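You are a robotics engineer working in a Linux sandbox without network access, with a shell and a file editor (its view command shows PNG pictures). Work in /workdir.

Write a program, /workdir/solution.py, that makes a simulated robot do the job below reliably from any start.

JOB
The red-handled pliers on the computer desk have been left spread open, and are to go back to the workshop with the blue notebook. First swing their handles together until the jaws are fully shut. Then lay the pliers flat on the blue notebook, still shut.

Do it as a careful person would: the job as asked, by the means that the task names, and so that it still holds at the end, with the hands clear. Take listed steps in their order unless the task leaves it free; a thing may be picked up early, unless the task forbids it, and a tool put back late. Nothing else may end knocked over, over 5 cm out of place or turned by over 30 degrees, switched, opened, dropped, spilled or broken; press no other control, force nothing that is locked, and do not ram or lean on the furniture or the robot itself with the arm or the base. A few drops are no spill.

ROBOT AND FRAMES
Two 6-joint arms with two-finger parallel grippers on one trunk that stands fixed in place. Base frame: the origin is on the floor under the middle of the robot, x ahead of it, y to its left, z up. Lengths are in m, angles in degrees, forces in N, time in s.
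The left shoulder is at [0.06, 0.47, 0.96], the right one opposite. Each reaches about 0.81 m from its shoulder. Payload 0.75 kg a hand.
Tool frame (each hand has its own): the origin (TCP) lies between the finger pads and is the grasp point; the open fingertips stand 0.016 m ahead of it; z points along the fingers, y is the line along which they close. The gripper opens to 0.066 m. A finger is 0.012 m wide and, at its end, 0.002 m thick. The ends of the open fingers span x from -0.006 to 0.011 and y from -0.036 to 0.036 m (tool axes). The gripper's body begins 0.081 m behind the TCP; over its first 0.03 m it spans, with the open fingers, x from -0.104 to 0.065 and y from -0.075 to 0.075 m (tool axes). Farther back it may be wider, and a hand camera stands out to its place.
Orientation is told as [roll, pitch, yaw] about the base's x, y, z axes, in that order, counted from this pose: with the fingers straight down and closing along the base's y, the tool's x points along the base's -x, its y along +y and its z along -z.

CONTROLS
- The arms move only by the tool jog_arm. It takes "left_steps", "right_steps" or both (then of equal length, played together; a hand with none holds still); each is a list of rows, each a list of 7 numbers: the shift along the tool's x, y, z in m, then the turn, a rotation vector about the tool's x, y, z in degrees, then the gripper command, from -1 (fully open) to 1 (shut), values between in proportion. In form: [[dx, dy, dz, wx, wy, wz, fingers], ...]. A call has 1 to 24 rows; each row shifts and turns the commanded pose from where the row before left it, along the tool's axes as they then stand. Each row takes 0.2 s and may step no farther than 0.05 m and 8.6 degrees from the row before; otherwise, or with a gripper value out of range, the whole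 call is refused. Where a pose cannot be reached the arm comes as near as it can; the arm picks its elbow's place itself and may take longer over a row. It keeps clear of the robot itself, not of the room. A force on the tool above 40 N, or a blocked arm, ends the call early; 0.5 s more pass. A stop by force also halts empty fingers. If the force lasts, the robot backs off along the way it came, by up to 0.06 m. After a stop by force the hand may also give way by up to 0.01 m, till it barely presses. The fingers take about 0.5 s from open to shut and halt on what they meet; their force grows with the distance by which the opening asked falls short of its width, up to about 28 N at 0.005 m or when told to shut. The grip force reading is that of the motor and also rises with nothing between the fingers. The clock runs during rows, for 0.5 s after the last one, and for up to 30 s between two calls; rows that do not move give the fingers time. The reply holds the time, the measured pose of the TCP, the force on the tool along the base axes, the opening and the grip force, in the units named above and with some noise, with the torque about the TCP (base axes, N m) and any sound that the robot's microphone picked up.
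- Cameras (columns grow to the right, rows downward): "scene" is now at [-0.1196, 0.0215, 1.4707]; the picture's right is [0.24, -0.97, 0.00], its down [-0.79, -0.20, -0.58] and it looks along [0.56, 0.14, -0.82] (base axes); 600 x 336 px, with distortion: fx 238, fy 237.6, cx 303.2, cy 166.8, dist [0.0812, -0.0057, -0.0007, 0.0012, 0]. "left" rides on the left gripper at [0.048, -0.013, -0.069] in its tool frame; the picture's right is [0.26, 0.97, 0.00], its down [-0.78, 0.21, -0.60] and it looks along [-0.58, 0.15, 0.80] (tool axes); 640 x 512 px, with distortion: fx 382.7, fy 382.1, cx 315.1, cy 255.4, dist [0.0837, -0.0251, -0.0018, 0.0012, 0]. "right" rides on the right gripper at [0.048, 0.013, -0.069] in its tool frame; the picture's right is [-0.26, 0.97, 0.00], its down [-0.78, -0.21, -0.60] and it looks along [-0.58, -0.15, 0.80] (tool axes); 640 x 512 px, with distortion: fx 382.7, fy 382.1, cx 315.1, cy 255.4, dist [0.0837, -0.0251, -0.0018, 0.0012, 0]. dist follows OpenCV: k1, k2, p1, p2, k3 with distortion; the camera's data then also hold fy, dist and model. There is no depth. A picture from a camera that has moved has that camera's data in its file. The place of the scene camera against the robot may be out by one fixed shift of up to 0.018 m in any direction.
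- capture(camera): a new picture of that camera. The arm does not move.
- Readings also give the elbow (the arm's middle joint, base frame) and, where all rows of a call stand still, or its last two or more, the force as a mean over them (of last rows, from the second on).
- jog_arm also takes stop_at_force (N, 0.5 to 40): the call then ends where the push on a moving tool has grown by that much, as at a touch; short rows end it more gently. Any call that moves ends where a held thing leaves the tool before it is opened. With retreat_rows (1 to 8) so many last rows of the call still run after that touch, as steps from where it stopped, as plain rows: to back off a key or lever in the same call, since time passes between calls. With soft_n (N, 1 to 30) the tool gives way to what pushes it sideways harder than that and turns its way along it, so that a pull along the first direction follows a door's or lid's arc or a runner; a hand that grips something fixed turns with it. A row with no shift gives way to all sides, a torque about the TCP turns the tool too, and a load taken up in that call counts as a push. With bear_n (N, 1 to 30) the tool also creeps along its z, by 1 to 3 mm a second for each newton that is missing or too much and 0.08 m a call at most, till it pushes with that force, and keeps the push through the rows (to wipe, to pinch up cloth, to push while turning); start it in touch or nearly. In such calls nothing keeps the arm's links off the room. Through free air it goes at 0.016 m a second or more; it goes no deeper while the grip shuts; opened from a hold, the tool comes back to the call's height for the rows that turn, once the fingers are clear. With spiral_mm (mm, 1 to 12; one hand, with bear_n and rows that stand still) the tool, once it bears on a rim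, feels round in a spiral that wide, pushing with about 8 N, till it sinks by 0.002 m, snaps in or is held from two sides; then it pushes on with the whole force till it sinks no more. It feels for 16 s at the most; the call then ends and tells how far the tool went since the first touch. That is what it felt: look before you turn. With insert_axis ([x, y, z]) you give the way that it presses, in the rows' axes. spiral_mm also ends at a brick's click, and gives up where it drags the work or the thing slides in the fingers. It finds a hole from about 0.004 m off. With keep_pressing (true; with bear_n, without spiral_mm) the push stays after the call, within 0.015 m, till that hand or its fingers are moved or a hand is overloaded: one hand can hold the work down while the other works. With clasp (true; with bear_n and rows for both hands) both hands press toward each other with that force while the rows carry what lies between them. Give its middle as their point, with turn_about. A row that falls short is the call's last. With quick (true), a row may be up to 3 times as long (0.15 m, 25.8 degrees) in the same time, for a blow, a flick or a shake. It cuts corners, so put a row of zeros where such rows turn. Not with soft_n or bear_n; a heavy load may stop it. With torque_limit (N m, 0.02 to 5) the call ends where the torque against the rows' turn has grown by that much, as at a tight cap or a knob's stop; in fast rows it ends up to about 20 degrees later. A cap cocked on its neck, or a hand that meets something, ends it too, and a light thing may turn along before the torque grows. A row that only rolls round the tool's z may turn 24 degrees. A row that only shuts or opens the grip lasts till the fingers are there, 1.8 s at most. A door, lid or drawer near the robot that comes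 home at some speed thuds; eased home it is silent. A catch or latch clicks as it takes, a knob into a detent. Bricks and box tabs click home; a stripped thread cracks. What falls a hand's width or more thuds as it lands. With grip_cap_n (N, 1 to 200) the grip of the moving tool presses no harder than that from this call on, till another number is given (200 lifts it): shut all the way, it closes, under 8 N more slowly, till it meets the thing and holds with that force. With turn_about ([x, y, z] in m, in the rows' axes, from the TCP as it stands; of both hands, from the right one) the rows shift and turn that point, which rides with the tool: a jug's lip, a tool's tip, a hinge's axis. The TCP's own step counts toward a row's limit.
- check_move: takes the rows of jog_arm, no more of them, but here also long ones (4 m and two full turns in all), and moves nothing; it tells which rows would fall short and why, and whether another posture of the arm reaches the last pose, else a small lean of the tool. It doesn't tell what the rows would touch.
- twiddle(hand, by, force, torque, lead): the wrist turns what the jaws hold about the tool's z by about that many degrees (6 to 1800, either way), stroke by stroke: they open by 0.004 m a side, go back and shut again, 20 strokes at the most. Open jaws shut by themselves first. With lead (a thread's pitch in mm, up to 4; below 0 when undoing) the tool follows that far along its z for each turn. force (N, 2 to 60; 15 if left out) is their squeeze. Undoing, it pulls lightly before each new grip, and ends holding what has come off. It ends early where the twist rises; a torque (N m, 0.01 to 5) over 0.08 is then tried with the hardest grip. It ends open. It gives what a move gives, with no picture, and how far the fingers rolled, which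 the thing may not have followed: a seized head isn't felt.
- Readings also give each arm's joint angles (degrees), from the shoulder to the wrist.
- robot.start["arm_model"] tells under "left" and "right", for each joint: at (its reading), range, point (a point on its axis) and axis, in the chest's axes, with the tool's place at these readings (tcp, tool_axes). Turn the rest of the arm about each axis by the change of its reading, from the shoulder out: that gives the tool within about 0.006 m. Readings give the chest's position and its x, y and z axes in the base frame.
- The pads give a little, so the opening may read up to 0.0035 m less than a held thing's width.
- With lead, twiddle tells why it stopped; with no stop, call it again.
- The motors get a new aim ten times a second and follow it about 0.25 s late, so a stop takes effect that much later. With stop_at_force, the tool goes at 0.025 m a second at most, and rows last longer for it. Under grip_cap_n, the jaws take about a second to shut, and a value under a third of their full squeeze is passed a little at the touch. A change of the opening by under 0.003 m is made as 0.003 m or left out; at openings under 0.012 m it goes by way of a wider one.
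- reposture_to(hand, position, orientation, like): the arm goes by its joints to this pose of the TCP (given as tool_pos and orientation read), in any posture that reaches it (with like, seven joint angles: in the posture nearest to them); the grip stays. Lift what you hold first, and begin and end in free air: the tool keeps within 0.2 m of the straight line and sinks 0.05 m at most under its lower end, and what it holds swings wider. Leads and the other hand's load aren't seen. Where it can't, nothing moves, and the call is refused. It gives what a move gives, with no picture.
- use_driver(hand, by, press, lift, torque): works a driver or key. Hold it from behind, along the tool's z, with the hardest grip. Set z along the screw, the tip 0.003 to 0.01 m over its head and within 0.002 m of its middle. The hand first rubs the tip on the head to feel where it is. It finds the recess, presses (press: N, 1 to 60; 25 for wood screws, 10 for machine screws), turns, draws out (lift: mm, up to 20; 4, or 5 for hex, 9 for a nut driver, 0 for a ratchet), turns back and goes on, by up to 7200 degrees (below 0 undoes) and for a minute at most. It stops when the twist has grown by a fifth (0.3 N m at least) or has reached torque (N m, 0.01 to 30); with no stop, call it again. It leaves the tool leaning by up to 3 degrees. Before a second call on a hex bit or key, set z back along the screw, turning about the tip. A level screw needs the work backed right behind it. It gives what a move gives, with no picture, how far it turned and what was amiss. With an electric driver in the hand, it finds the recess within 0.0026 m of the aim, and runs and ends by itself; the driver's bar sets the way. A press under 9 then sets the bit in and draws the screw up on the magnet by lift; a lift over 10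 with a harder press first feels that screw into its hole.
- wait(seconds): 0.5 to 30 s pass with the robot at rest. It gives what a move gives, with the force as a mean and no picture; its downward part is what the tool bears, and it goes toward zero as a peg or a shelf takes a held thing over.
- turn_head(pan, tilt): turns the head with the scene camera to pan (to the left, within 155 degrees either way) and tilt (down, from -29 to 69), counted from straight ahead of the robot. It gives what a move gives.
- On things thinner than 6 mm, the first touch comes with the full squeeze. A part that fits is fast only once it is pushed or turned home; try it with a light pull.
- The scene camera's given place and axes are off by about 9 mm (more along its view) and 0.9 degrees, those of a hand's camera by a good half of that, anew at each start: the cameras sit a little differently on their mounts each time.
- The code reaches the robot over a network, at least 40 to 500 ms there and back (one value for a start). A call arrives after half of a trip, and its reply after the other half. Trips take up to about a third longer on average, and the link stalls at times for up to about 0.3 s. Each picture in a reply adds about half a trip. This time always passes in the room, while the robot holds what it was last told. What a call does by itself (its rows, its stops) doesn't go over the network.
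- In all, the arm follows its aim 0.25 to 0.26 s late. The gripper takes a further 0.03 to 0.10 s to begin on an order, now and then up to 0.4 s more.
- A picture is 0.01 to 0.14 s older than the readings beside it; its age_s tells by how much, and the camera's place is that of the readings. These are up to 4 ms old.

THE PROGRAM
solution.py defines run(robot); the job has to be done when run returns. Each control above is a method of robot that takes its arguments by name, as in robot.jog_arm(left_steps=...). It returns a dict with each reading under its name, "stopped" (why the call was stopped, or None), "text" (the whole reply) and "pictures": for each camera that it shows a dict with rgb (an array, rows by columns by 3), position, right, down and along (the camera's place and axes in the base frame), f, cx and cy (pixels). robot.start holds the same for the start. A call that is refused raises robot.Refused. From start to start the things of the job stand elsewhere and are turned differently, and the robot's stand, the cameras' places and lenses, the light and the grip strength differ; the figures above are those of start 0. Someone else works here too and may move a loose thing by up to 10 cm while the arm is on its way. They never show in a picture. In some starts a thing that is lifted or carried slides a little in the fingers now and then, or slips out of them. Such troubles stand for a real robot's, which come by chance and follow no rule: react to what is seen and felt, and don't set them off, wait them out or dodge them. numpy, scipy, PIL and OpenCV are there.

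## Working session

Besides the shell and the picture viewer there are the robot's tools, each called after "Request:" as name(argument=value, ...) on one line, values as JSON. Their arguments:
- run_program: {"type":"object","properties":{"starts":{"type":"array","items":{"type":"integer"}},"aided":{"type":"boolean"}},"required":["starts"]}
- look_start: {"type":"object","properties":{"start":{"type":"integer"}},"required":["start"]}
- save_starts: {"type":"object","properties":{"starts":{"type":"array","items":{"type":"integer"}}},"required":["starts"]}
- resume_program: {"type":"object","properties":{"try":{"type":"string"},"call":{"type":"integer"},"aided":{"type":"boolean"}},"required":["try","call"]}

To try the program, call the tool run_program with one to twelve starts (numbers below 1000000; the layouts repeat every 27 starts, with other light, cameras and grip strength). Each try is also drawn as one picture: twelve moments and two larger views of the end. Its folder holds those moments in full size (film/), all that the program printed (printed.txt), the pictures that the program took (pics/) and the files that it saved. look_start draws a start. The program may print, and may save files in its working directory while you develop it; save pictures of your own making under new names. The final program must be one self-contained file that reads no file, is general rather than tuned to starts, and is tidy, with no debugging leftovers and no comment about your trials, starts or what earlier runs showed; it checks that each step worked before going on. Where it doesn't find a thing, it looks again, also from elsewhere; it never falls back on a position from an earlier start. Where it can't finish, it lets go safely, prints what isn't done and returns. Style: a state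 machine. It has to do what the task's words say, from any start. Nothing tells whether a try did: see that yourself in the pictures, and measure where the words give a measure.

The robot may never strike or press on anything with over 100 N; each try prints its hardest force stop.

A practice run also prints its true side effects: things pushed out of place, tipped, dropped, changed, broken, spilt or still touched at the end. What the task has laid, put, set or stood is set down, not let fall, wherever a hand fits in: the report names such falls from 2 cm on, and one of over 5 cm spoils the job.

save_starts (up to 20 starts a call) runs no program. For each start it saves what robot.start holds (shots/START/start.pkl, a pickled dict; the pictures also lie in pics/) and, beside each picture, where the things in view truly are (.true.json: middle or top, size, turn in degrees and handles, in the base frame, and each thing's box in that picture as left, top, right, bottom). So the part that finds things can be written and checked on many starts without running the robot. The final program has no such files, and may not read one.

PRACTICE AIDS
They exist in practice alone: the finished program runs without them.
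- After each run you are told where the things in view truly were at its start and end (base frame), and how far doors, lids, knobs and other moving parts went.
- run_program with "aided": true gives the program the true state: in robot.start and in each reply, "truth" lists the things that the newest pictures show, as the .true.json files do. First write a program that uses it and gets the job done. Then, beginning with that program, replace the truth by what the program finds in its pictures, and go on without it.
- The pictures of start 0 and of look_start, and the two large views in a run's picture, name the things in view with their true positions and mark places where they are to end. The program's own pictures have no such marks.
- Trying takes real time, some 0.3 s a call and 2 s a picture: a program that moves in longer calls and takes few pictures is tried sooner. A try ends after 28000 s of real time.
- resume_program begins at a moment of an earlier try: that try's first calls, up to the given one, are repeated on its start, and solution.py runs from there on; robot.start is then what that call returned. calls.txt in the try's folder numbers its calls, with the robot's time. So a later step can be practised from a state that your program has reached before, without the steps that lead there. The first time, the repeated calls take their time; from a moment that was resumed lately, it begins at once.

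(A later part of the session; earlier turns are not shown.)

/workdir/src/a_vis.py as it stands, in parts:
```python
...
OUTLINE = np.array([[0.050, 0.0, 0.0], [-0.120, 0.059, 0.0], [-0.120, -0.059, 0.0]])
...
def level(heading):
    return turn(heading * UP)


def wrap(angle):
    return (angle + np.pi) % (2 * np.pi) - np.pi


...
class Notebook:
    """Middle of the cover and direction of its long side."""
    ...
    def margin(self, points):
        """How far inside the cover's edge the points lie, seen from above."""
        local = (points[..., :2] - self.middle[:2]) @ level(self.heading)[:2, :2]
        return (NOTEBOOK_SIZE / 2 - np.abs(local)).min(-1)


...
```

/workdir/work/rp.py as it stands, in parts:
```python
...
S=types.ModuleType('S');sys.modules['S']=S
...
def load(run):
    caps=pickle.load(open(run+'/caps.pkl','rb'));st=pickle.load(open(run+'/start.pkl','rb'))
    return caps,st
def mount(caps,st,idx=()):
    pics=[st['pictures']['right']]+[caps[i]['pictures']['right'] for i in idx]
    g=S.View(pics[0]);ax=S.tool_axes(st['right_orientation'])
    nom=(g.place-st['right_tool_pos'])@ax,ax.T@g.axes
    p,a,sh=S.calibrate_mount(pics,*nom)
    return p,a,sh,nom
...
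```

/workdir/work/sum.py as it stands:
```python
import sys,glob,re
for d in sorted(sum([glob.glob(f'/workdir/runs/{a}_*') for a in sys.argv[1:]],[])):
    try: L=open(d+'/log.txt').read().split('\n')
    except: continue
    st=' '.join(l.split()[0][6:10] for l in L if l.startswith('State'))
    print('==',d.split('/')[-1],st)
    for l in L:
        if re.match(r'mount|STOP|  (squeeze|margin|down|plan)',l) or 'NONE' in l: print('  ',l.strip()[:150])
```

View /workdir/start0/pics/000_scene.png

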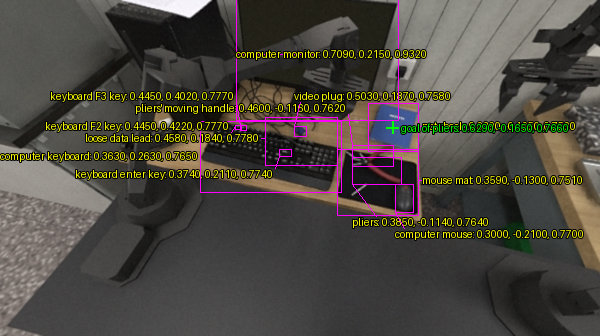

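Request:
run_program(starts=[28,29,30,31,32,33], aided=true)

```text
start 28: the program ran to its end; ended at 107 s after 63 calls; force stops 0; side effects: none; picture: runs/017_start28/film.png
truly, at the start (base frame, m): pliers' moving handle middle [0.408, -0.116, 0.762], turned to 23.9 degrees (shut 0.0, open 25.0); pliers middle [0.334, -0.113, 0.764], turned 90.0 degrees; notebook middle [0.568, -0.188, 0.756], turned 93.0 degrees; loose cable tie middle [0.388, -0.025, 0.754]; loose data lead middle [0.408, 0.184, 0.778]; loose cable tie middle [0.377, -0.077, 0.754]; keyboard enter key middle [0.324, 0.211, 0.774], slid to -0.0 (shut 0.0, open 0.003); loose cable tie middle [0.248, -0.071, 0.754]; video plug middle [0.453, 0.187, 0.758], turned -30.0 degrees; mouse mat middle [0.309, -0.13, 0.751], turned 0.0 degrees; computer mouse middle [0.25, -0.21, 0.77], turned 0.0 degrees; computer keyboard middle [0.313, 0.263, 0.765], turned -92.0 degrees; monitor power button middle [0.651, -0.02, 0.809], slid to -0.0 (shut 0.0, open 0.003); computer monitor middle [0.659, 0.215, 0.932], turned -90.0 degrees; steel coupon middle [0.421, -0.769, 0.805], turned -87.0 degrees; steel coupon middle [0.377, -0.768, 0.805], turned -92.0 degrees
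truly, at the end (base frame, m): pliers' moving handle middle [0.607, -0.163, 0.772], turned to -0.0 degrees (shut 0.0, open 25.0); pliers middle [0.585, -0.216, 0.772], turned 177.0 degrees; notebook middle [0.568, -0.188, 0.756], turned 93.0 degrees; loose cable tie middle [0.375, -0.075, 0.754]; monitor power button middle [0.651, -0.02, 0.809], slid to -0.0 (shut 0.0, open 0.003); loose cable tie middle [0.388, -0.025, 0.754]; mouse mat middle [0.309, -0.13, 0.751], turned 0.0 degrees; computer monitor plug middle [0.775, -0.15, 0.87], turned -90.0 degrees; computer mouse middle [0.25, -0.21, 0.77], turned 0.0 degrees; computer monitor cord middle [0.732, -0.053, 0.778]; computer power button middle [0.354, 0.547, 1.085], slid to -0.0 (shut 0.0, open 0.003); keyboard enter key middle [0.324, 0.211, 0.774], slid to -0.0 (shut 0.0, open 0.003); computer keyboard middle [0.313, 0.263, 0.765], turned -92.0 degrees; loose cable tie middle [0.249, -0.071, 0.754]; loose data lead middle [0.408, 0.184, 0.778]; keyboard F3 key middle [0.395, 0.402, 0.777], slid to -0.0 (shut 0.0, open 0.003)
truly, parts that move: pliers' moving handle turns from 0 (shut) to 25 (open) degrees: 23.9 at the start, -0 to 23.9 on the way, -0 at the end; keyboard enter key slides from 0 (shut) to 3 (open) mm: -0 at the start, -0 to -0 on the way, -0 at the end; monitor power button slides from 0 (shut) to 3 (open) mm: -0 at the start, -0 to -0 on the way, -0 at the end; computer power button slides from 0 (shut) to 3 (open) mm: -0 at the start, -0 to -0 on the way, -0 at the end; keyboard F3 key slides from 0 (shut) to 3 (open) mm: -0 at the start, -0 to -0 on the way, -0 at the end; keyboard F2 key slides from 0 (shut) to 3 (open) mm: -0 at the start, -0 to -0 on the way, -0 at the end; keyboard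 F1 key slides from 0 (shut) to 3 (open) mm: -0 at the start, -0 to -0 on the way, -0 at the end; keyboard escape key slides from 0 (shut) to 3 (open) mm: -0 at the start, -0 to -0 on the way, -0 at the end
LIFT: stopped in row 6 (right hand): the held thing left the tool; the commanded pose is now the measured one

start 29: the program ran to its end; ended at 94 s after 51 calls; force stops 0; side effects: none; picture: runs/017_start29/film.png
truly, at the start (base frame, m): pliers' moving handle middle [0.41, -0.116, 0.762], turned to 24.9 degrees (shut 0.0, open 25.0); pliers middle [0.335, -0.114, 0.764], turned 90.0 degrees; notebook middle [0.582, -0.203, 0.756], turned -92.0 degrees; loose cable tie middle [0.388, -0.025, 0.754]; loose cable tie middle [0.378, -0.078, 0.754]; loose cable tie middle [0.248, -0.071, 0.754]; mouse mat middle [0.309, -0.13, 0.751], turned 0.0 degrees; loose data lead middle [0.408, 0.184, 0.778]; keyboard enter key middle [0.324, 0.211, 0.774], slid to -0.0 (shut 0.0, open 0.003); video plug middle [0.453, 0.187, 0.758], turned -30.0 degrees; computer mouse middle [0.25, -0.21, 0.77], turned 0.0 degrees; computer keyboard middle [0.313, 0.263, 0.765], turned -92.0 degrees; monitor power button middle [0.651, -0.02, 0.809], slid to -0.0 (shut 0.0, open 0.003); computer monitor middle [0.659, 0.215, 0.932], turned -90.0 degrees; computer monitor cord middle [0.732, -0.053, 0.778]; keyboard F3 key middle [0.395, 0.402, 0.777], slid to -0.0 (shut 0.0, open 0.003)
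truly, at the end (base frame, m): pliers' moving handle middle [0.613, -0.177, 0.772], turned to 0.0 degrees (shut 0.0, open 25.0); pliers middle [0.589, -0.23, 0.772], turned 176.0 degrees; notebook middle [0.582, -0.203, 0.756], turned -92.0 degrees; loose cable tie middle [0.378, -0.078, 0.754]; monitor power button middle [0.651, -0.02, 0.809], slid to -0.0 (shut 0.0, open 0.003); computer monitor plug middle [0.775, -0.15, 0.87], turned -90.0 degrees; mouse mat middle [0.309, -0.13, 0.751], turned 0.0 degrees; loose cable tie middle [0.388, -0.025, 0.754]; computer mouse middle [0.25, -0.21, 0.77], turned 0.0 degrees; computer monitor cord middle [0.732, -0.053, 0.778]; keyboard enter key middle [0.324, 0.211, 0.774], slid to -0.0 (shut 0.0, open 0.003); computer keyboard middle [0.313, 0.263, 0.765], turned -92.0 degrees; loose data lead middle [0.408, 0.184, 0.778]; loose cable tie middle [0.249, -0.071, 0.754]; keyboard F3 key middle [0.395, 0.402, 0.777], slid to -0.0 (shut 0.0, open 0.003); keyboard F2 key middle [0.395, 0.422, 0.777], slid to -0.0 (shut 0.0, open 0.003)
truly, parts that move: pliers' moving handle turns from 0 (shut) to 25 (open) degrees: 24.9 at the start, -0 to 24.9 on the way, 0 at the end; keyboard enter key slides from 0 (shut) to 3 (open) mm: -0 at the start, -0 to -0 on the way, -0 at the end; monitor power button slides from 0 (shut) to 3 (open) mm: -0 at the start, -0 to -0 on the way, -0 at the end; keyboard F3 key slides from 0 (shut) to 3 (open) mm: -0 at the start, -0 to -0 on the way, -0 at the end; keyboard F2 key slides from 0 (shut) to 3 (open) mm: -0 at the start, -0 to -0 on the way, -0 at the end; keyboard F1 key slides from 0 (shut) to 3 (open) mm: -0 at the start, -0 to -0 on the way, -0 at the end; keyboard escape key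 slides from 0 (shut) to 3 (open) mm: -0 at the start, -0 to -0 on the way, -0 at the end

start 30: the program ran to its end; ended at 89 s after 46 calls; force stops 0; side effects: none; picture: runs/017_start30/film.png
truly, at the start (base frame, m): pliers' moving handle middle [0.408, -0.117, 0.762], turned to 24.0 degrees (shut 0.0, open 25.0); pliers middle [0.334, -0.113, 0.764], turned 90.0 degrees; notebook middle [0.568, -0.168, 0.756], turned -84.0 degrees; loose cable tie middle [0.388, -0.025, 0.754]; keyboard enter key middle [0.324, 0.211, 0.774], slid to -0.0 (shut 0.0, open 0.003); loose data lead middle [0.408, 0.184, 0.778]; loose cable tie middle [0.377, -0.077, 0.754]; computer mouse middle [0.25, -0.21, 0.77], turned 0.0 degrees; mouse mat middle [0.309, -0.13, 0.751], turned 0.0 degrees; computer keyboard middle [0.313, 0.263, 0.765], turned -92.0 degrees; video plug middle [0.453, 0.187, 0.758], turned -30.0 degrees; computer monitor plug middle [0.775, -0.15, 0.87], turned -90.0 degrees; monitor power button middle [0.651, -0.02, 0.809], slid to -0.0 (shut 0.0, open 0.003)
truly, at the end (base frame, m): pliers' moving handle middle [0.58, -0.128, 0.772], turned to -0.0 degrees (shut 0.0, open 25.0); pliers middle [0.567, -0.185, 0.772], turned -173.0 degrees; notebook middle [0.568, -0.168, 0.756], turned -84.0 degrees; loose cable tie middle [0.378, -0.078, 0.754]; loose cable tie middle [0.388, -0.025, 0.754]; mouse mat middle [0.309, -0.13, 0.751], turned 0.0 degrees; monitor power button middle [0.651, -0.02, 0.809], slid to -0.0 (shut 0.0, open 0.003); computer mouse middle [0.25, -0.21, 0.77], turned 0.0 degrees; computer monitor plug middle [0.775, -0.15, 0.87], turned -90.0 degrees; keyboard enter key middle [0.324, 0.211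, 0.774], slid to -0.0 (shut 0.0, open 0.003); computer monitor cord middle [0.732, -0.053, 0.778]; computer keyboard middle [0.313, 0.263, 0.765], turned -92.0 degrees; loose data lead middle [0.408, 0.184, 0.778]; keyboard F3 key middle [0.395, 0.402, 0.777], slid to -0.0 (shut 0.0, open 0.003); keyboard F2 key middle [0.395, 0.422, 0.777], slid to -0.0 (shut 0.0, open 0.003); video plug middle [0.453, 0.187, 0.758], turned -30.0 degrees
truly, parts that move: pliers' moving handle turns from 0 (shut) to 25 (open) degrees: 24 at the start, -0 to 24 on the way, -0 at the end; keyboard enter key slides from 0 (shut) to 3 (open) mm: -0 at the start, -0 to -0 on the way, -0 at the end; monitor power button slides from 0 (shut) to 3 (open) mm: -0 at the start, -0 to -0 on the way, -0 at the end; keyboard F3 key slides from 0 (shut) to 3 (open) mm: -0 at the start, -0 to -0 on the way, -0 at the end; keyboard F2 key slides from 0 (shut) to 3 (open) mm: -0 at the start, -0 to -0 on the way, -0 at the end; keyboard F1 key slides from 0 (shut) to 3 (open) mm: -0 at the start, -0 to -0 on the way, -0 at the end; keyboard escape key slides from 0 (shut) to 3 (open) mm: -0 at the start, -0 to -0 on the way, -0 at the end
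SHUT: stopped in row 16 (right hand): the held thing left the tool; the commanded pose is now the measured one

start 31: the program ran to its end; ended at 86 s after 48 calls; force stops 0; side effects: none; picture: runs/017_start31/film.png
truly, at the start (base frame, m): pliers' moving handle middle [0.41, -0.116, 0.762], turned to 24.9 degrees (shut 0.0, open 25.0); pliers middle [0.335, -0.114, 0.764], turned 90.0 degrees; notebook middle [0.583, -0.186, 0.756], turned 87.0 degrees; loose cable tie middle [0.388, -0.025, 0.754]; loose cable tie middle [0.378, -0.078, 0.754]; loose data lead middle [0.408, 0.184, 0.778]; loose cable tie middle [0.248, -0.071, 0.754]; keyboard enter key middle [0.324, 0.211, 0.774], slid to -0.0 (shut 0.0, open 0.003); mouse mat middle [0.309, -0.13, 0.751], turned 0.0 degrees; video plug middle [0.453, 0.187, 0.758], turned -30.0 degrees; computer keyboard middle [0.313, 0.263, 0.765], turned -92.0 degrees; computer mouse middle [0.25, -0.21, 0.77], turned 0.0 degrees; monitor power button middle [0.651, -0.02, 0.809], slid to -0.0 (shut 0.0, open 0.003); computer monitor plug middle [0.775, -0.15, 0.87], turned -90.0 degrees; computer monitor middle [0.659, 0.215, 0.932], turned -90.0 degrees; computer monitor cord middle [0.732, -0.053, 0.778]
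truly, at the end (base frame, m): pliers' moving handle middle [0.598, -0.154, 0.772], turned to 0.0 degrees (shut 0.0, open 25.0); pliers middle [0.584, -0.21, 0.772], turned -174.0 degrees; notebook middle [0.583, -0.186, 0.756], turned 87.0 degrees; loose cable tie middle [0.377, -0.077, 0.754]; monitor power button middle [0.651, -0.02, 0.809], slid to -0.0 (shut 0.0, open 0.003); loose cable tie middle [0.388, -0.025, 0.754]; mouse mat middle [0.309, -0.13, 0.751], turned 0.0 degrees; computer monitor plug middle [0.775, -0.15, 0.87], turned -90.0 degrees; computer mouse middle [0.25, -0.21, 0.77], turned 0.0 degrees; computer power button middle [0.354, 0.547, 1.085], slid to -0.0 (shut 0.0, open 0.003); computer monitor cord middle [0.732, -0.053, 0.778]; keyboard enter key middle [0.324, 0.211, 0.774], slid to -0.0 (shut 0.0, open 0.003); computer keyboard middle [0.313, 0.263, 0.765], turned -92.0 degrees; loose cable tie middle [0.249, -0.071, 0.754]; loose data lead middle [0.408, 0.184, 0.778]; keyboard F3 key middle [0.395, 0.402, 0.777], slid to -0.0 (shut 0.0, open 0.003)
truly, parts that move: pliers' moving handle turns from 0 (shut) to 25 (open) degrees: 24.9 at the start, -0 to 24.9 on the way, 0 at the end; keyboard enter key slides from 0 (shut) to 3 (open) mm: -0 at the start, -0 to -0 on the way, -0 at the end; monitor power button slides from 0 (shut) to 3 (open) mm: -0 at the start, -0 to -0 on the way, -0 at the end; computer power button slides from 0 (shut) to 3 (open) mm: -0 at the start, -0 to -0 on the way, -0 at the end; keyboard F3 key slides from 0 (shut) to 3 (open) mm: -0 at the start, -0 to -0 on the way, -0 at the end; keyboard F2 key slides from 0 (shut) to 3 (open) mm: -0 at the start, -0 to -0 on the way, -0 at the end; keyboard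 F1 key slides from 0 (shut) to 3 (open) mm: -0 at the start, -0 to -0 on the way, -0 at the end
SHUT: stopped in row 16 (right hand): the held thing left the tool; the commanded pose is now the measured one

start 32: the program ran to its end; ended at 147 s after 82 calls; force stops 0; side effects: none; picture: runs/017_start32/film.png
truly, at the start (base frame, m): pliers' moving handle middle [0.46, -0.116, 0.762], turned to 24.9 degrees (shut 0.0, open 25.0); pliers middle [0.385, -0.114, 0.764], turned 90.0 degrees; notebook middle [0.603, -0.125, 0.756], turned 0.0 degrees; computer mouse middle [0.3, -0.21, 0.77], turned 0.0 degrees; mouse mat middle [0.359, -0.13, 0.751], turned 0.0 degrees; loose cable tie middle [0.428, -0.078, 0.754]; loose cable tie middle [0.298, -0.071, 0.754]; keyboard enter key middle [0.374, 0.211, 0.774], slid to -0.0 (shut 0.0, open 0.003); loose cable tie middle [0.438, -0.025, 0.754]; loose data lead middle [0.458, 0.184, 0.778]; computer keyboard middle [0.363, 0.263, 0.765], turned -92.0 degrees; video plug middle [0.503, 0.187, 0.758], turned -30.0 degrees
truly, at the end (base frame, m): pliers' moving handle middle [0.572, -0.105, 0.772], turned to -0.0 degrees (shut 0.0, open 25.0); pliers middle [0.623, -0.132, 0.772], turned -98.0 degrees; notebook middle [0.603, -0.125, 0.756], turned 0.0 degrees; computer monitor plug middle [0.825, -0.15, 0.87], turned -90.0 degrees; monitor power button middle [0.701, -0.02, 0.809], slid to -0.0 (shut 0.0, open 0.003); loose cable tie middle [0.429, -0.079, 0.754]; mouse mat middle [0.359, -0.13, 0.751], turned 0.0 degrees; loose cable tie middle [0.438, -0.025, 0.754]; computer monitor cord middle [0.782, -0.053, 0.778]; keyboard enter key middle [0.374, 0.211, 0.774], slid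 to -0.0 (shut 0.0, open 0.003); computer mouse middle [0.3, -0.21, 0.77], turned 0.0 degrees; computer keyboard middle [0.363, 0.263, 0.765], turned -92.0 degrees; loose data lead middle [0.458, 0.184, 0.778]; loose cable tie middle [0.299, -0.071, 0.754]; keyboard F3 key middle [0.445, 0.402, 0.777], slid to -0.0 (shut 0.0, open 0.003); keyboard F2 key middle [0.445, 0.422, 0.777], slid to -0.0 (shut 0.0, open 0.003)
truly, parts that move: pliers' moving handle turns from 0 (shut) to 25 (open) degrees: 24.9 at the start, -0 to 24.9 on the way, -0 at the end; keyboard enter key slides from 0 (shut) to 3 (open) mm: -0 at the start, -0 to -0 on the way, -0 at the end; keyboard F3 key slides from 0 (shut) to 3 (open) mm: -0 at the start, -0 to -0 on the way, -0 at the end; keyboard F2 key slides from 0 (shut) to 3 (open) mm: -0 at the start, -0 to -0 on the way, -0 at the end; keyboard F1 key slides from 0 (shut) to 3 (open) mm: -0 at the start, -0 to -0 on the way, -0 at the end; keyboard escape key slides from 0 (shut) to 3 (open) mm: -0 at the start, -0 to -0 on the way, -0 at the end; monitor power button slides from 0 (shut) to 3 (open) mm: -0 at the start, -0 to -0 on the way, -0 at the end
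CARRY: stopped in row 7 (right hand): the held thing left the tool; the commanded pose is now the measured one
LIFT: stopped in row 7 (right hand): the held thing left the tool; the commanded pose is now the measured one

start 33: the program ran to its end; ended at 92 s after 51 calls; force stops 0; side effects: none; picture: runs/017_start33/film.png
truly, at the start (base frame, m): pliers' moving handle middle [0.41, -0.166, 0.762], turned to 24.9 degrees (shut 0.0, open 25.0); pliers middle [0.335, -0.164, 0.764], turned 90.0 degrees; notebook middle [0.553, -0.175, 0.756], turned 0.0 degrees; loose cable tie middle [0.388, -0.075, 0.754]; loose data lead middle [0.408, 0.134, 0.778]; loose cable tie middle [0.378, -0.128, 0.754]; keyboard enter key middle [0.324, 0.161, 0.774], slid to -0.0 (shut 0.0, open 0.003); loose cable tie middle [0.248, -0.121, 0.754]; video plug middle [0.453, 0.137, 0.758], turned -30.0 degrees; mouse mat middle [0.309, -0.18, 0.751], turned 0.0 degrees; computer keyboard middle [0.313, 0.213, 0.765], turned -92.0 degrees; computer mouse middle [0.25, -0.26, 0.77], turned 0.0 degrees; monitor power button middle [0.651, -0.07, 0.809], slid to -0.0 (shut 0.0, open 0.003); computer monitor middle [0.659, 0.165, 0.932], turned -90.0 degrees; keyboard F3 key middle [0.395, 0.352, 0.777], slid to -0.0 (shut 0.0, open 0.003); keyboard F2 key middle [0.395, 0.372, 0.777], slid to -0.0 (shut 0.0, open 0.003)
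truly, at the end (base frame, m): pliers' moving handle middle [0.524, -0.145, 0.772], turned to 0.0 degrees (shut 0.0, open 25.0); pliers middle [0.577, -0.168, 0.772], turned -94.0 degrees; notebook middle [0.553, -0.175, 0.756], turned 0.0 degrees; monitor power button middle [0.651, -0.07, 0.809], slid to -0.0 (shut 0.0, open 0.003); computer monitor plug middle [0.775, -0.2, 0.87], turned -90.0 degrees; loose cable tie middle [0.378, -0.128, 0.754]; computer power button middle [0.354, 0.497, 1.085], slid to -0.0 (shut 0.0, open 0.003); computer monitor cord middle [0.732, -0.103, 0.778]; loose cable tie middle [0.388, -0.075, 0.754]; mouse mat middle [0.309, -0.18, 0.751], turned 0.0 degrees; keyboard enter key middle [0.324, 0.161, 0.774], slid to -0.0 (shut 0.0, open 0.003); computer keyboard middle [0.313, 0.213, 0.765], turned -92.0 degrees; computer mouse middle [0.25, -0.26, 0.77], turned 0.0 degrees; keyboard F3 key middle [0.395, 0.352, 0.777], slid to -0.0 (shut 0.0, open 0.003); loose data lead middle [0.408, 0.134, 0.778]; keyboard F2 key middle [0.395, 0.372, 0.777], slid to -0.0 (shut 0.0, open 0.003)
truly, parts that move: pliers' moving handle turns from 0 (shut) to 25 (open) degrees: 24.9 at the start, 0 to 24.9 on the way, 0 at the end; keyboard enter key slides from 0 (shut) to 3 (open) mm: -0 at the start, -0 to -0 on the way, -0 at the end; monitor power button slides from 0 (shut) to 3 (open) mm: -0 at the start, -0 to -0 on the way, -0 at the end; keyboard F3 key slides from 0 (shut) to 3 (open) mm: -0 at the start, -0 to -0 on the way, -0 at the end; keyboard F2 key slides from 0 (shut) to 3 (open) mm: -0 at the start, -0 to -0 on the way, -0 at the end; computer power button slides from 0 (shut) to 3 (open) mm: -0 at the start, -0 to -0 on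 the way, -0 at the end; keyboard F1 key slides from 0 (shut) to 3 (open) mm: -0 at the start, -0 to -0 on the way, -0 at the end
```

```bash
cd /workdir && python3 work/sum.py 017; grep -h "survey" runs/017_*/log.txt | cut -c1-60 | awk '{print $0}' | head -40
```

```text
== 017_start28 PREP SEAR SURV SHUT SURV GRAS LIFT BACK SURV GRAS LIFT CARR CARR LAY_ SURV
   mount [ 0.0031 -0.0022  0.0028] 0.99
   squeeze -0.0181 0.0326 0.1 | T [0.362, -0.084, 0.763] [0.01, -0.02, 1.0] -0.0 100.0
   STOPPED stopped in row 6 (right hand): the held thing left the tool; the commanded pose is now the measured one
   plan [ 0.543 -0.179  0.795] 181.0 0.018 0.098
   plan [ 0.543 -0.179  0.795] 181.0 0.018 0.098
   plan [ 0.543 -0.179  0.795] 181.0 0.018 0.097
   down 0.0177 | T [0.55, -0.189, 0.772] [-0.05, -0.07, 1.0] 0.0 177.0
   margin -0.0053 0.67
== 017_start29 PREP SEAR SURV SHUT SURV GRAS LIFT CARR CARR LAY_ SURV
   mount [ 0.0013 -0.0049 -0.0027] 0.99
   squeeze -0.0172 0.0338 7.5 | T [0.36, -0.08, 0.763] [0.01, -0.02, 1.0] -0.0 104.0
   plan [ 0.552 -0.207  0.797] 178.0 0.018 0.106
   plan [ 0.552 -0.207  0.797] 178.0 0.018 0.113
   plan [ 0.552 -0.207  0.797] 178.0 0.018 0.114
   down 0.0217 | T [0.555, -0.202, 0.772] [-0.05, -0.07, 1.0] 0.2 176.0
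   margin 0.0069 0.69
== 017_start30 PREP SEAR SURV SHUT BACK SURV GRAS LIFT CARR CARR LAY_ SURV
   mount [0.0072 0.0015 0.003 ] 0.99
   STOPPED stopped in row 16 (right hand): the held thing left the tool; the commanded pose is now the measured one
   plan [ 0.525 -0.167  0.795] 183.0 0.018 0.106
   plan [ 0.525 -0.167  0.795] 183.0 0.018 0.109
   plan [ 0.525 -0.167  0.795] 183.0 0.018 0.11
   down 0.0216 | T [0.528, -0.164, 0.772] [-0.03, -0.06, 1.0] -0.0 -173.0
   margin 0.0065 0.66
== 017_start31 PREP SEAR SURV SHUT BACK SURV GRAS LIFT CARR CARR LAY_ SURV
   mount [ 0.0005 -0.0038  0.0128] 1.0
   STOPPED stopped in row 16 (right hand): the held thing left the tool; the commanded pose is now the measured one
   plan [ 0.544 -0.19   0.797] 181.0 0.018 0.102
   plan [ 0.544 -0.19   0.797] 181.0 0.018 0.104
   plan [ 0.544 -0.19   0.797] 181.0 0.018 0.103
   down 0.026 | T [0.546, -0.188, 0.771] [-0.04, -0.01, 1.0] -0.0 -174.0
   margin 0.0043 0.71
== 017_start32 PREP SEAR SURV SHUT SURV GRAS LIFT CARR BACK SURV GRAS LIFT BACK SURV GRAS LIFT CARR CARR LAY_ SURV
   mount [ 0.0022  0.0001 -0.0011] 0.97
   squeeze -0.0174 0.0313 0.7 | T [0.412, -0.084, 0.763] [0.01, -0.01, 1.0] -0.0 103.0
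   plan [ 0.586 -0.162  0.794] 261.0 0.016 0.03
   STOPPED stopped in row 7 (right hand): the held thing left the tool; the commanded pose is now the measured one
   STOPPED stopped in row 7 (right hand): the held thing left the tool; the commanded pose is now the measured one
   plan [ 0.586 -0.162  0.794] 261.0 0.016 0.034
   plan [ 0.586 -0.162  0.794] 261.0 0.016 0.035
   plan [ 0.585 -0.159  0.794] 261.0 0.016 0.037
   down 0.023 | T [0.592, -0.164, 0.771] [-0.04, -0.04, 1.0] -0.0 -98.0
   margin 0.0105 0.68
== 017_start33 PREP SEAR SURV SHUT SURV GRAS LIFT CARR CARR LAY_ SURV
   mount [ 0.0025 -0.      0.0148] 0.92
   squeeze -0.0177 0.0331 0.1 | T [0.364, -0.137, 0.762] [0.0, 0.0, 1.0] 0.0 103.0
   plan [ 0.552 -0.202  0.795] 267.0 0.018 0.071
   plan [ 0.552 -0.202  0.795] 267.0 0.018 0.073
   plan [ 0.543 -0.203  0.795] 268.0 0.018 0.084
   down 0.0222 | T [0.549, -0.203, 0.772] [-0.04, -0.04, 1.0] -0.0 -94.0
   margin 0.0047 0.51
  survey [ 0.3626 -0.0623  0.7641] h104.0 z[-0.021 -0.076] s
  survey [ 0.3644 -0.0768  0.7641] h101.8 z[-0.019  0.015] s
  survey [ 0.3635 -0.0753  0.7644] h102.8 z[-0.001  0.01 ] s
  survey [ 0.5558 -0.1877  0.7733] h178.7 z[-0.033  0.05 ] s
  survey [ 0.357  -0.0745  0.7627] h105.8 z[ 0.004 -0.034] s
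  survey [ 0.3608 -0.0832  0.7639] h106.5 z[0.022 0.006] s0.
  survey [ 0.5644 -0.2021  0.7708] h178.9 z[-0.058  0.021] s
  survey [ 0.3488 -0.0682  0.7595] h98.9 z[ 0.046 -0.079] s2
  survey [ 0.3591 -0.0852  0.765 ] h97.6 z[-0.013  0.019] s-
  survey [ 0.5327 -0.1663  0.7719] h-176.1 z[-0.033  0.01 ] 
  survey [ 0.3537 -0.0793  0.7625] h98.2 z[ 0.039 -0.035] s2
  survey [ 0.3611 -0.0922  0.7634] h99.8 z[-0.016  0.026] s0
  survey [ 0.5478 -0.196   0.767 ] h-178.4 z[-0.011  0.008] 
  survey [ 0.4112 -0.0764  0.7596] h101.2 z[-0.003 -0.021] s
  survey [ 0.4143 -0.0862  0.7595] h101.1 z[-0.022  0.023] s
  survey [ 0.4359 -0.0934  0.7594] h129.2 z[-0.081 -0.001] s
  survey [ 0.433  -0.092   0.7605] h127.3 z[-0.105 -0.008] s
  survey [ 0.5945 -0.1638  0.7647] h-100.0 z[0.03  0.008] s0
  survey [ 0.3677 -0.125   0.7643] h104.3 z[-0.018 -0.021] s
  survey [ 0.371  -0.1361  0.7633] h104.5 z[-0.029  0.032] s
  survey [ 0.5488 -0.2035  0.7666] h-92.8 z[0.038 0.018] s0.
```

View /workdir/runs/017_start32/film.png

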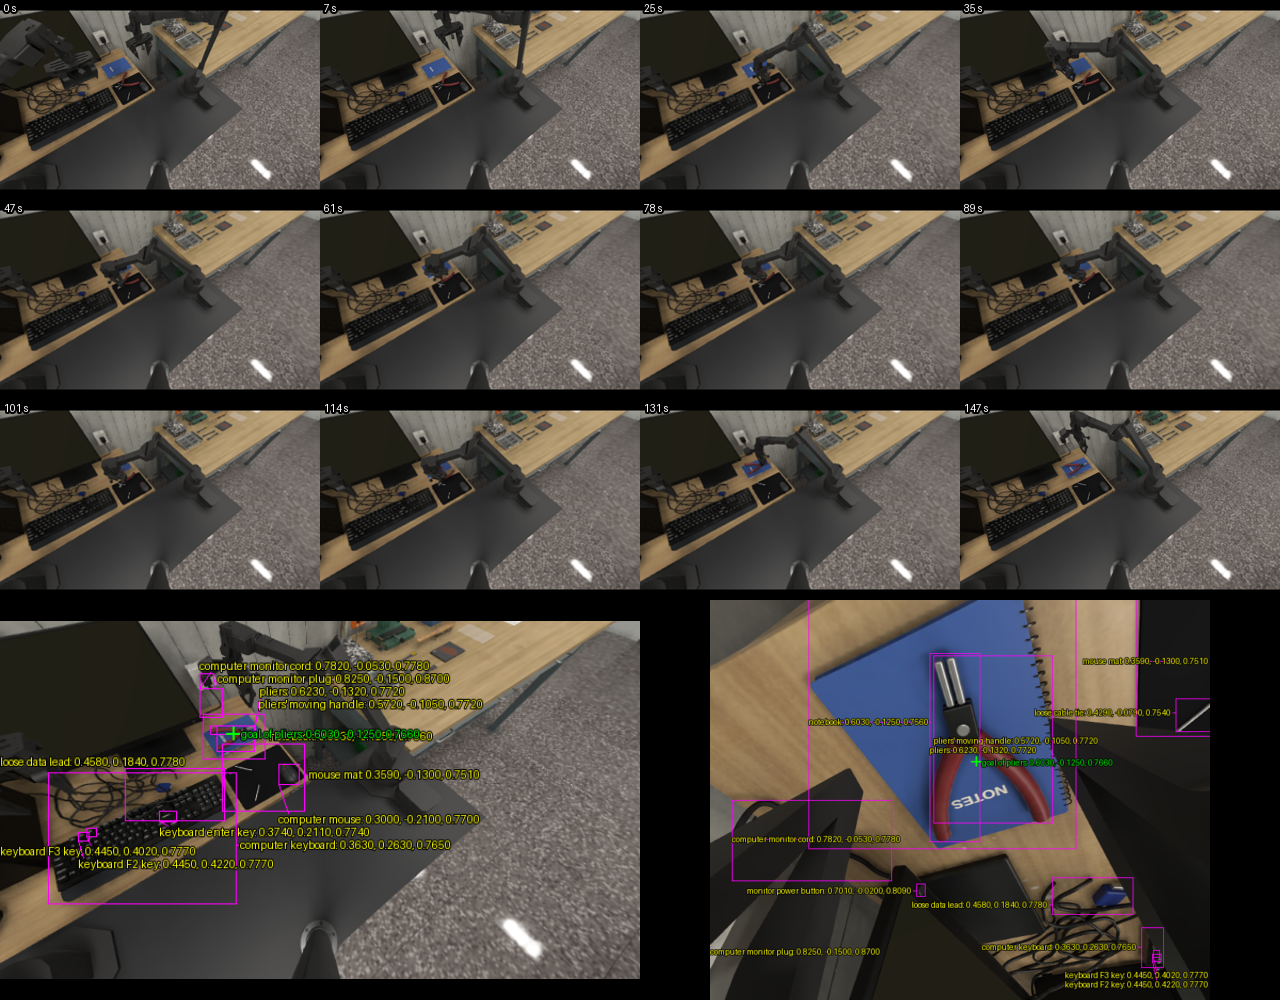

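View /workdir/runs/017_start28/film.png

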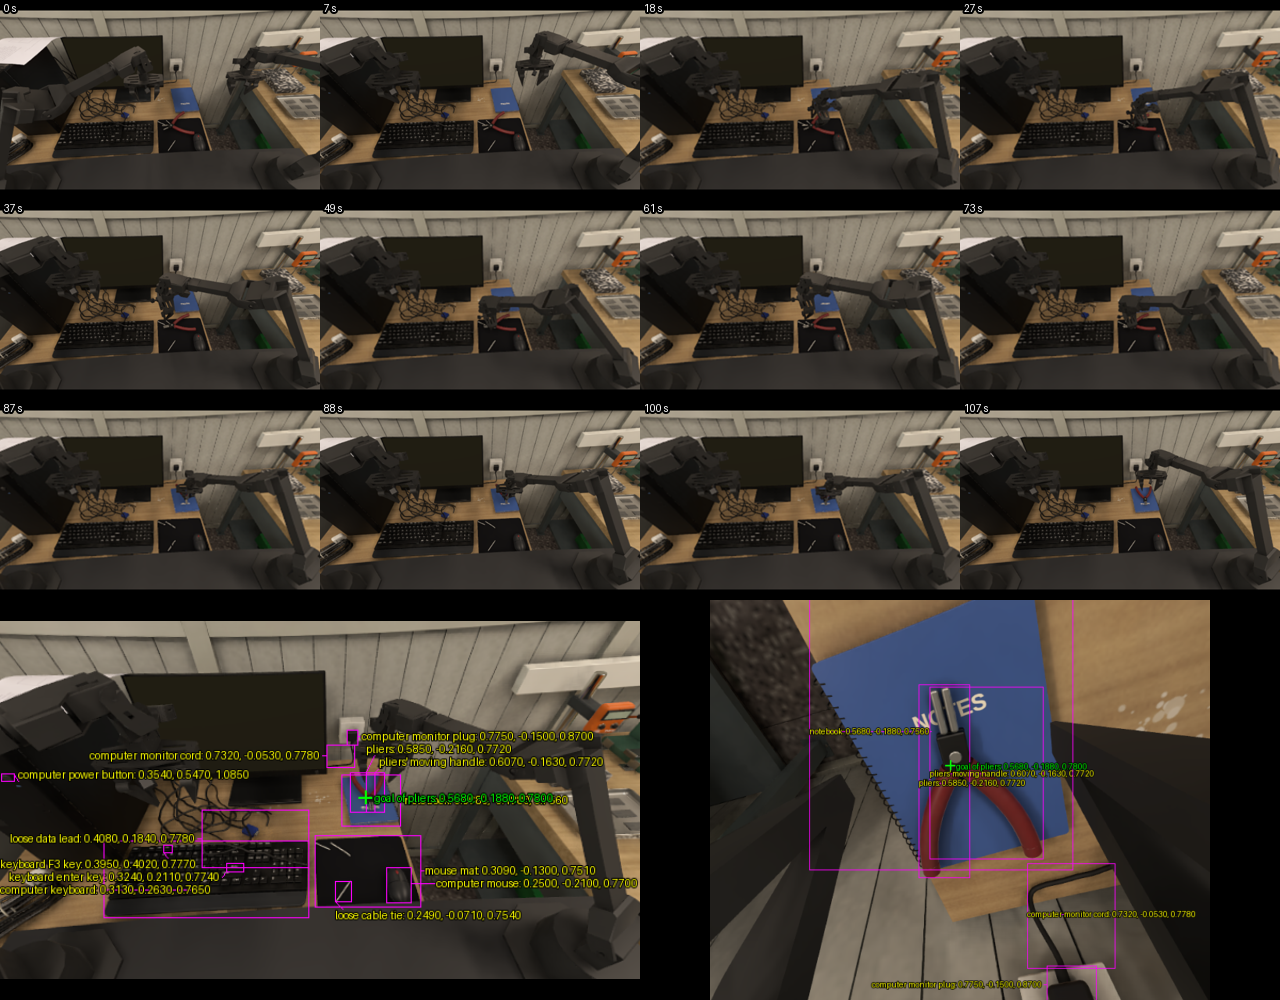

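```bash
cd /workdir && grep -v "^ *move\|^ *fit" runs/017_start28/log.txt | cut -c1-200; echo; grep -v "^ *move\|^ *fit" runs/017_start33/log.txt | cut -c1-200 | tail -22
```

```text
State.PREPARE 0.0
mount [ 0.0031 -0.0022  0.0028] 0.99 
State.SEARCH 6.2
  scene [ 0.371 -0.091  0.762] 105.0 0.99
  notebook [ 0.587 -0.196  0.762] 2.0 0.84 None
State.SURVEY 6.2
  spot [ 0.359 -0.064  0.762] 105.0 0.89
  survey [ 0.3626 -0.0623  0.7641] h104.0 z[-0.021 -0.076] s23.5 tool[-12.7  -1.6 132.2] lean[0. 0. 0.] | T [0.359, -0.078, 0.764] [0.02, -0.03, 1.0] 23.9 90.0
  match [-0.011   0.0183  0.    ] 0.99 105.0
State.SHUT 11.4
  track [ 0.3576 -0.0716  0.7663] h103.6 z[0.002 0.001] s22.8 tool[-8.2 -3.3 54.9] lean[-4.3  1.2  0. ] | T [0.359, -0.078, 0.764] [0.02, -0.03, 1.0] 23.9 90.0
  track [ 0.357  -0.0716  0.7651] h103.7 z[0.007 0.008] s22.7 tool[14.5 -1.4 37.7] lean[-4.3  1.1 -0. ] | T [0.359, -0.078, 0.764] [0.02, -0.03, 1.0] 23.9 90.0
  squeeze -0.0181 0.0326 0.1 | T [0.362, -0.084, 0.763] [0.01, -0.02, 1.0] -0.0 100.0
State.SURVEY 33.4
  spot [ 0.366 -0.077  0.765] 100.0 0.99
  survey [ 0.3644 -0.0768  0.7641] h101.8 z[-0.019  0.015] s-0.1 tool[-53.7   8.7 136. ] lean[-3.8  0.8 -0. ] | T [0.362, -0.084, 0.763] [0.01, -0.02, 1.0] -0.0 100.0
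  match [-0.008   0.0183  0.    ] 1.0 105.0
State.GRASP 36.0
  track [ 0.3587 -0.0729  0.7622] h102.7 z[ 0.002 -0.008] s-0.3 tool[-20.1  -3.9  61.4] lean[-2.9  1.8  0. ] | T [0.362, -0.084, 0.763] [0.01, -0.02, 1.0] -0.0 100.0
  track [ 0.3574 -0.0721  0.7627] h102.9 z[-0.001 -0.007] s-0.6 tool[ 1.4 -1.  31.2] lean[-3.4  1.7  0. ] | T [0.362, -0.084, 0.763] [0.01, -0.02, 1.0] -0.0 100.0
  hold 0.0218 33.0 [ 0.3569 -0.0737  0.7632] h102.7 z[ 0.017 -0.01 ] s0.1 tool[ 1.1 -0.6 11. ] lean[-3.8  1.8  0. ] | T [0.363, -0.085, 0.764] [0.01, -0.02, 1.0] -0.0 99.0
State.LIFT 49.3
STOPPED stopped in row 6 (right hand): the held thing left the tool; the commanded pose is now the measured one
State.BACK_OFF 52.3
State.SURVEY 58.7
  spot [ 0.366 -0.071  0.772] 100.0 0.97
  survey [ 0.3635 -0.0753  0.7644] h102.8 z[-0.001  0.01 ] s-0.2 tool[-49.6   6.  140.9] lean[-3.8  1.8  0. ] | T [0.364, -0.083, 0.763] [0.01, -0.02, 1.0] -0.0 101.0
State.GRASP 60.9
  track [ 0.3604 -0.0724  0.763 ] h103.6 z[0.003 0.004] s-0.2 tool[-19.7  -2.4  62.9] lean[-3.8  1.8  0. ] | T [0.364, -0.083, 0.763] [0.01, -0.02, 1.0] -0.0 101.0
  track [ 0.3589 -0.0713  0.7631] h103.8 z[ 0.005 -0.004] s-0.7 tool[ 4.8 -1.1 28.9] lean[-3.8  1.8  0. ] | T [0.364, -0.083, 0.763] [0.01, -0.02, 1.0] -0.0 101.0
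  track [ 0.3591 -0.0713  0.7634] h103.8 z[ 0.005 -0.004] s-0.6 tool[ 1.  -0.9 33.6] lean[-3.8  1.8  0. ] | T [0.364, -0.083, 0.763] [0.01, -0.02, 1.0] -0.0 101.0
  hold 0.0214 32.4 [ 0.3592 -0.0719  0.7634] h105.1 z[ 0.011 -0.007] s-0.0 tool[ 2.6 -0.1 12.7] lean[-3.8  1.8  0. ] | T [0.365, -0.086, 0.762] [0.0, -0.01, 1.0] -0.0 102.0
State.LIFT 76.1
  hold 0.0214 33.0 [ 0.3593 -0.0725  0.7952] h104.6 z[-0.     0.011] s0.0 tool[ 2.6 -0.1 12.8] lean[-3.8  1.8  0. ] | T [0.365, -0.086, 0.794] [-0.01, 0.01, 1.0] -0.0 101.0
State.CARRY 79.1
  plan [ 0.543 -0.179  0.795] 181.0 0.018 0.098
  hold 0.0214 32.9 [ 0.4775 -0.1401  0.796 ] h-178.6 z[-0.032 -0.003] s-0.0 tool[ 3.1  0.  12.8] lean[-3.8  1.8  0. ] | T [0.485, -0.153, 0.79] [-0.04, -0.06, 1.0] -0.0 177.0
State.CARRY 83.5
  plan [ 0.543 -0.179  0.795] 181.0 0.018 0.098
  hold 0.0214 33.5 [ 0.5425 -0.1799  0.7962] h-179.3 z[-0.034 -0.013] s-0.0 tool[ 3.   0.2 12.9] lean[-3.8  1.8  0. ] | T [0.548, -0.191, 0.79] [-0.03, -0.07, 1.0] -0.0 177.0
  match [-0.098  -0.2643  0.    ] 0.0 -105.0
  notebook [ 0.584 -0.196  0.762] 2.0 0.508 (array([ 0.587, -0.196,  0.762]), 0.504)
State.LAY_DOWN 86.9
  plan [ 0.543 -0.179  0.795] 181.0 0.018 0.097
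  down 0.0177 | T [0.55, -0.189, 0.772] [-0.05, -0.07, 1.0] 0.0 177.0
State.SURVEY 104.1
  spot [ 0.554 -0.19   0.778] 180.0 0.98
  survey [ 0.5558 -0.1877  0.7733] h178.7 z[-0.033  0.05 ] s-0.3 tool[-58.4 -13.3 142. ] lean[-3.8  1.8  0. ] | T [0.551, -0.189, 0.772] [0.0, 0.0, 1.0] -0.0 177.0
  notebook [-0.015 -0.003 -0.009] 6.0 0.671 None
  margin -0.0053 0.67

  track [ 0.3659 -0.1307  0.7619] h105.2 z[ 0.002 -0.008] s-0.2 tool[-21.7  -1.5  60.9] lean[0.5 2.  0. ] | T [0.364, -0.137, 0.762] [0.0, 0.0, 1.0] 0.0 103.0
  track [ 0.3647 -0.1299  0.7634] h105.4 z[ 0.003 -0.009] s-0.7 tool[ 2.6  1.3 28.6] lean[0.1 1.9 0. ] | T [0.364, -0.137, 0.762] [0.0, 0.0, 1.0] 0.0 103.0
  track [ 0.3653 -0.1297  0.7631] h105.5 z[-0.004 -0.003] s-0.6 tool[ 1.2  0.1 33.5] lean[-0.5  1.7  0. ] | T [0.364, -0.137, 0.762] [0.0, 0.0, 1.0] 0.0 103.0
  hold 0.0217 25.6 [ 0.3647 -0.1304  0.7634] h104.7 z[ 0.01  -0.003] s0.1 tool[ 1.7 -0.3 12.9] lean[-0.6  1.9 -0. ] | T [0.364, -0.137, 0.762] [0.0, -0.01, 1.0] -0.0 102.0
State.LIFT 51.9
  hold 0.0217 26.1 [ 0.3645 -0.1299  0.7951] h104.5 z[0.004 0.03 ] s0.1 tool[ 1.8 -0.3 12.5] lean[-0.6  1.9 -0. ] | T [0.364, -0.137, 0.794] [-0.01, 0.03, 1.0] -0.0 102.0
State.CARRY 55.0
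  plan [ 0.552 -0.202  0.795] 267.0 0.018 0.071
  hold 0.0217 25.5 [ 0.4846 -0.1747  0.7938] h-92.5 z[ 0.022 -0.037] s-0.1 tool[ 2.1  0.5 12.8] lean[-0.6  1.9 -0. ] | T [0.487, -0.177, 0.795] [0.02, -0.09, 1.0] -0.0 -94.0
State.CARRY 63.7
  plan [ 0.552 -0.202  0.795] 267.0 0.018 0.073
  hold 0.0216 26.0 [ 0.5514 -0.2016  0.7956] h-92.8 z[ 0.027 -0.047] s-0.0 tool[ 2.4  1.4 12.9] lean[-0.6  1.9 -0. ] | T [0.555, -0.203, 0.797] [0.0, -0.09, 1.0] -0.0 -94.0
  match [-0.0024  0.0195  0.    ] 0.98 -100.0
  notebook [ 0.551 -0.187  0.762] 90.0 0.301 (array([ 0.551, -0.187,  0.762]), 0.301)
State.LAY_DOWN 67.1
  plan [ 0.543 -0.203  0.795] 268.0 0.018 0.084
  down 0.0222 | T [0.549, -0.203, 0.772] [-0.04, -0.04, 1.0] -0.0 -94.0
State.SURVEY 88.9
  spot [ 0.545 -0.206  0.77 ] -95.0 0.96
  survey [ 0.5488 -0.2035  0.7666] h-92.8 z[0.038 0.018] s0.1 tool[-42.5  -4.6 139.7] lean[-0.6  1.9 -0. ] | T [0.549, -0.202, 0.772] [0.0, 0.0, 1.0] 0.0 -94.0
  notebook [-0.024  0.006 -0.009] 4.0 0.506 None
  margin 0.0047 0.51
```

```bash
cd /workdir/work && cat > t13.py <<'E'
from rp import *
import glob
ims=[]
for run in sorted(glob.glob('../runs/017_*'))+sorted(glob.glob('../runs/013_*'))[:6]:
    caps,st=load(run);m=pickle.load(open(run+'/mount.pkl','rb'))
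    held=[c for c in caps if 'right' in c['pictures'] and 0.020<c['read']['right_opening']<0.025]
    c=held[-1]
    ims.append(cv2.resize(np.ascontiguousarray(c['pictures']['right']['rgb'][:,:,::-1]),(400,320)))
cv2.imwrite('a.png',np.vstack([np.hstack(ims[i:i+4]) for i in (0,4,8)]))
E
python3 t13.py
```

```text
(no output)
```

View /workdir/work/a.png

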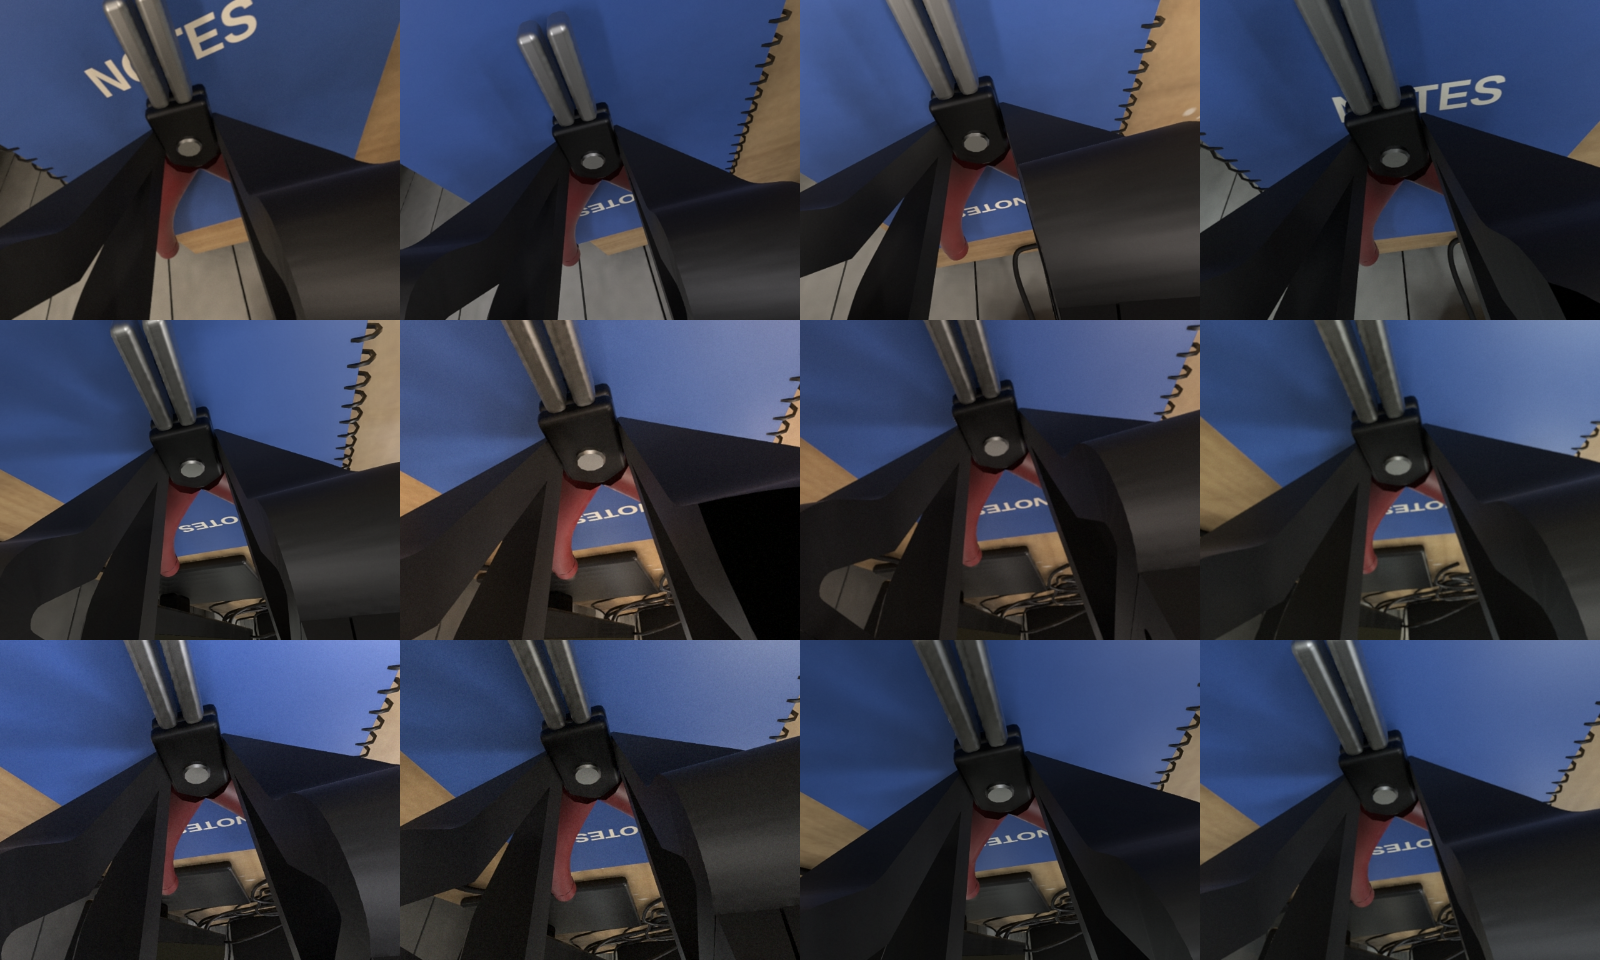

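```bash
cd /workdir/work && cat > t14.py <<'E'
from rp import *
import glob,re
for run in sorted(glob.glob('../runs/01[1237]_*')):
    caps,st=load(run)
    T={t['name']:t for t in caps[-1]['truth']}
    if 'notebook' not in T: print(run,'no nb');continue
    h=T["pliers' moving handle"];nb=T['notebook']
    if run.endswith('28'): print(nb,T['pliers'],h)
    hd=np.radians(T['pliers']['yaw']);piv=np.array(h['pivot'])
    L=open(run+'/log.txt').read().split('\n')
    est=[l.split()[1] for l in L if l.startswith('  margin')]
    mt=[l for l in L if l.startswith('  match')][-1]
    pl=[l for l in L if l.startswith('  plan')][-1]
    N=S.Notebook(np.array(nb['middle']),np.radians(nb['yaw']+90))
    out=piv+S.OUTLINE@S.level(hd).T
    mid=piv+S.OUTLINE_MIDDLE*S.level(hd)[:,0]
    print(run[8:],'nbyaw',nb['yaw'],'rel',round(np.degrees(S.wrap(2*(hd-N.heading))/2)),'off',((mid-N.middle)@S.level(hd)*1000)[:2].round(),'xy',((mid-N.middle)*1000)[:2].round(),'margins',(N.margin(out)*1000).round(),'est',est,mt.split(']')[1].split()[0],pl.split()[-2:])
E
python3 t14.py
```

```text
Traceback (most recent call last):
  File "/workdir/work/t14.py", line 14, in <module>
    N=S.Notebook(np.array(nb['middle']),np.radians(nb['yaw']+90))
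                          ~~^^^^^^^^^^
KeyError: 'middle'
```

```bash
cd /workdir/work && python3 - <<'E'
from rp import *
caps,st=load('../runs/017_start28')
for t in caps[-1]['truth']:
    if 'plier' in t['name'] or 'note' in t['name']: print(t)
E
```

```text
{'name': "pliers' moving handle", 'centre': [0.607, -0.163, 0.772], 'moves': 'turns', 'axis': [0.0, 0.0, 1.0], 'pivot': [0.551, -0.189, 0.772], 'now': -0.0, 'shut_open': [0.0, 25.0]}
{'name': 'pliers', 'centre': [0.585, -0.216, 0.772], 'size': [0.171, 0.073, 0.024], 'yaw': 177.0, 'tilt': 0, 'foot_top_z': [0.76, 0.784]}
{'name': 'notebook', 'centre': [0.568, -0.188, 0.756], 'size': [0.155, 0.21, 0.013], 'yaw': 93.0, 'tilt': 0, 'foot_top_z': [0.75, 0.763]}
```

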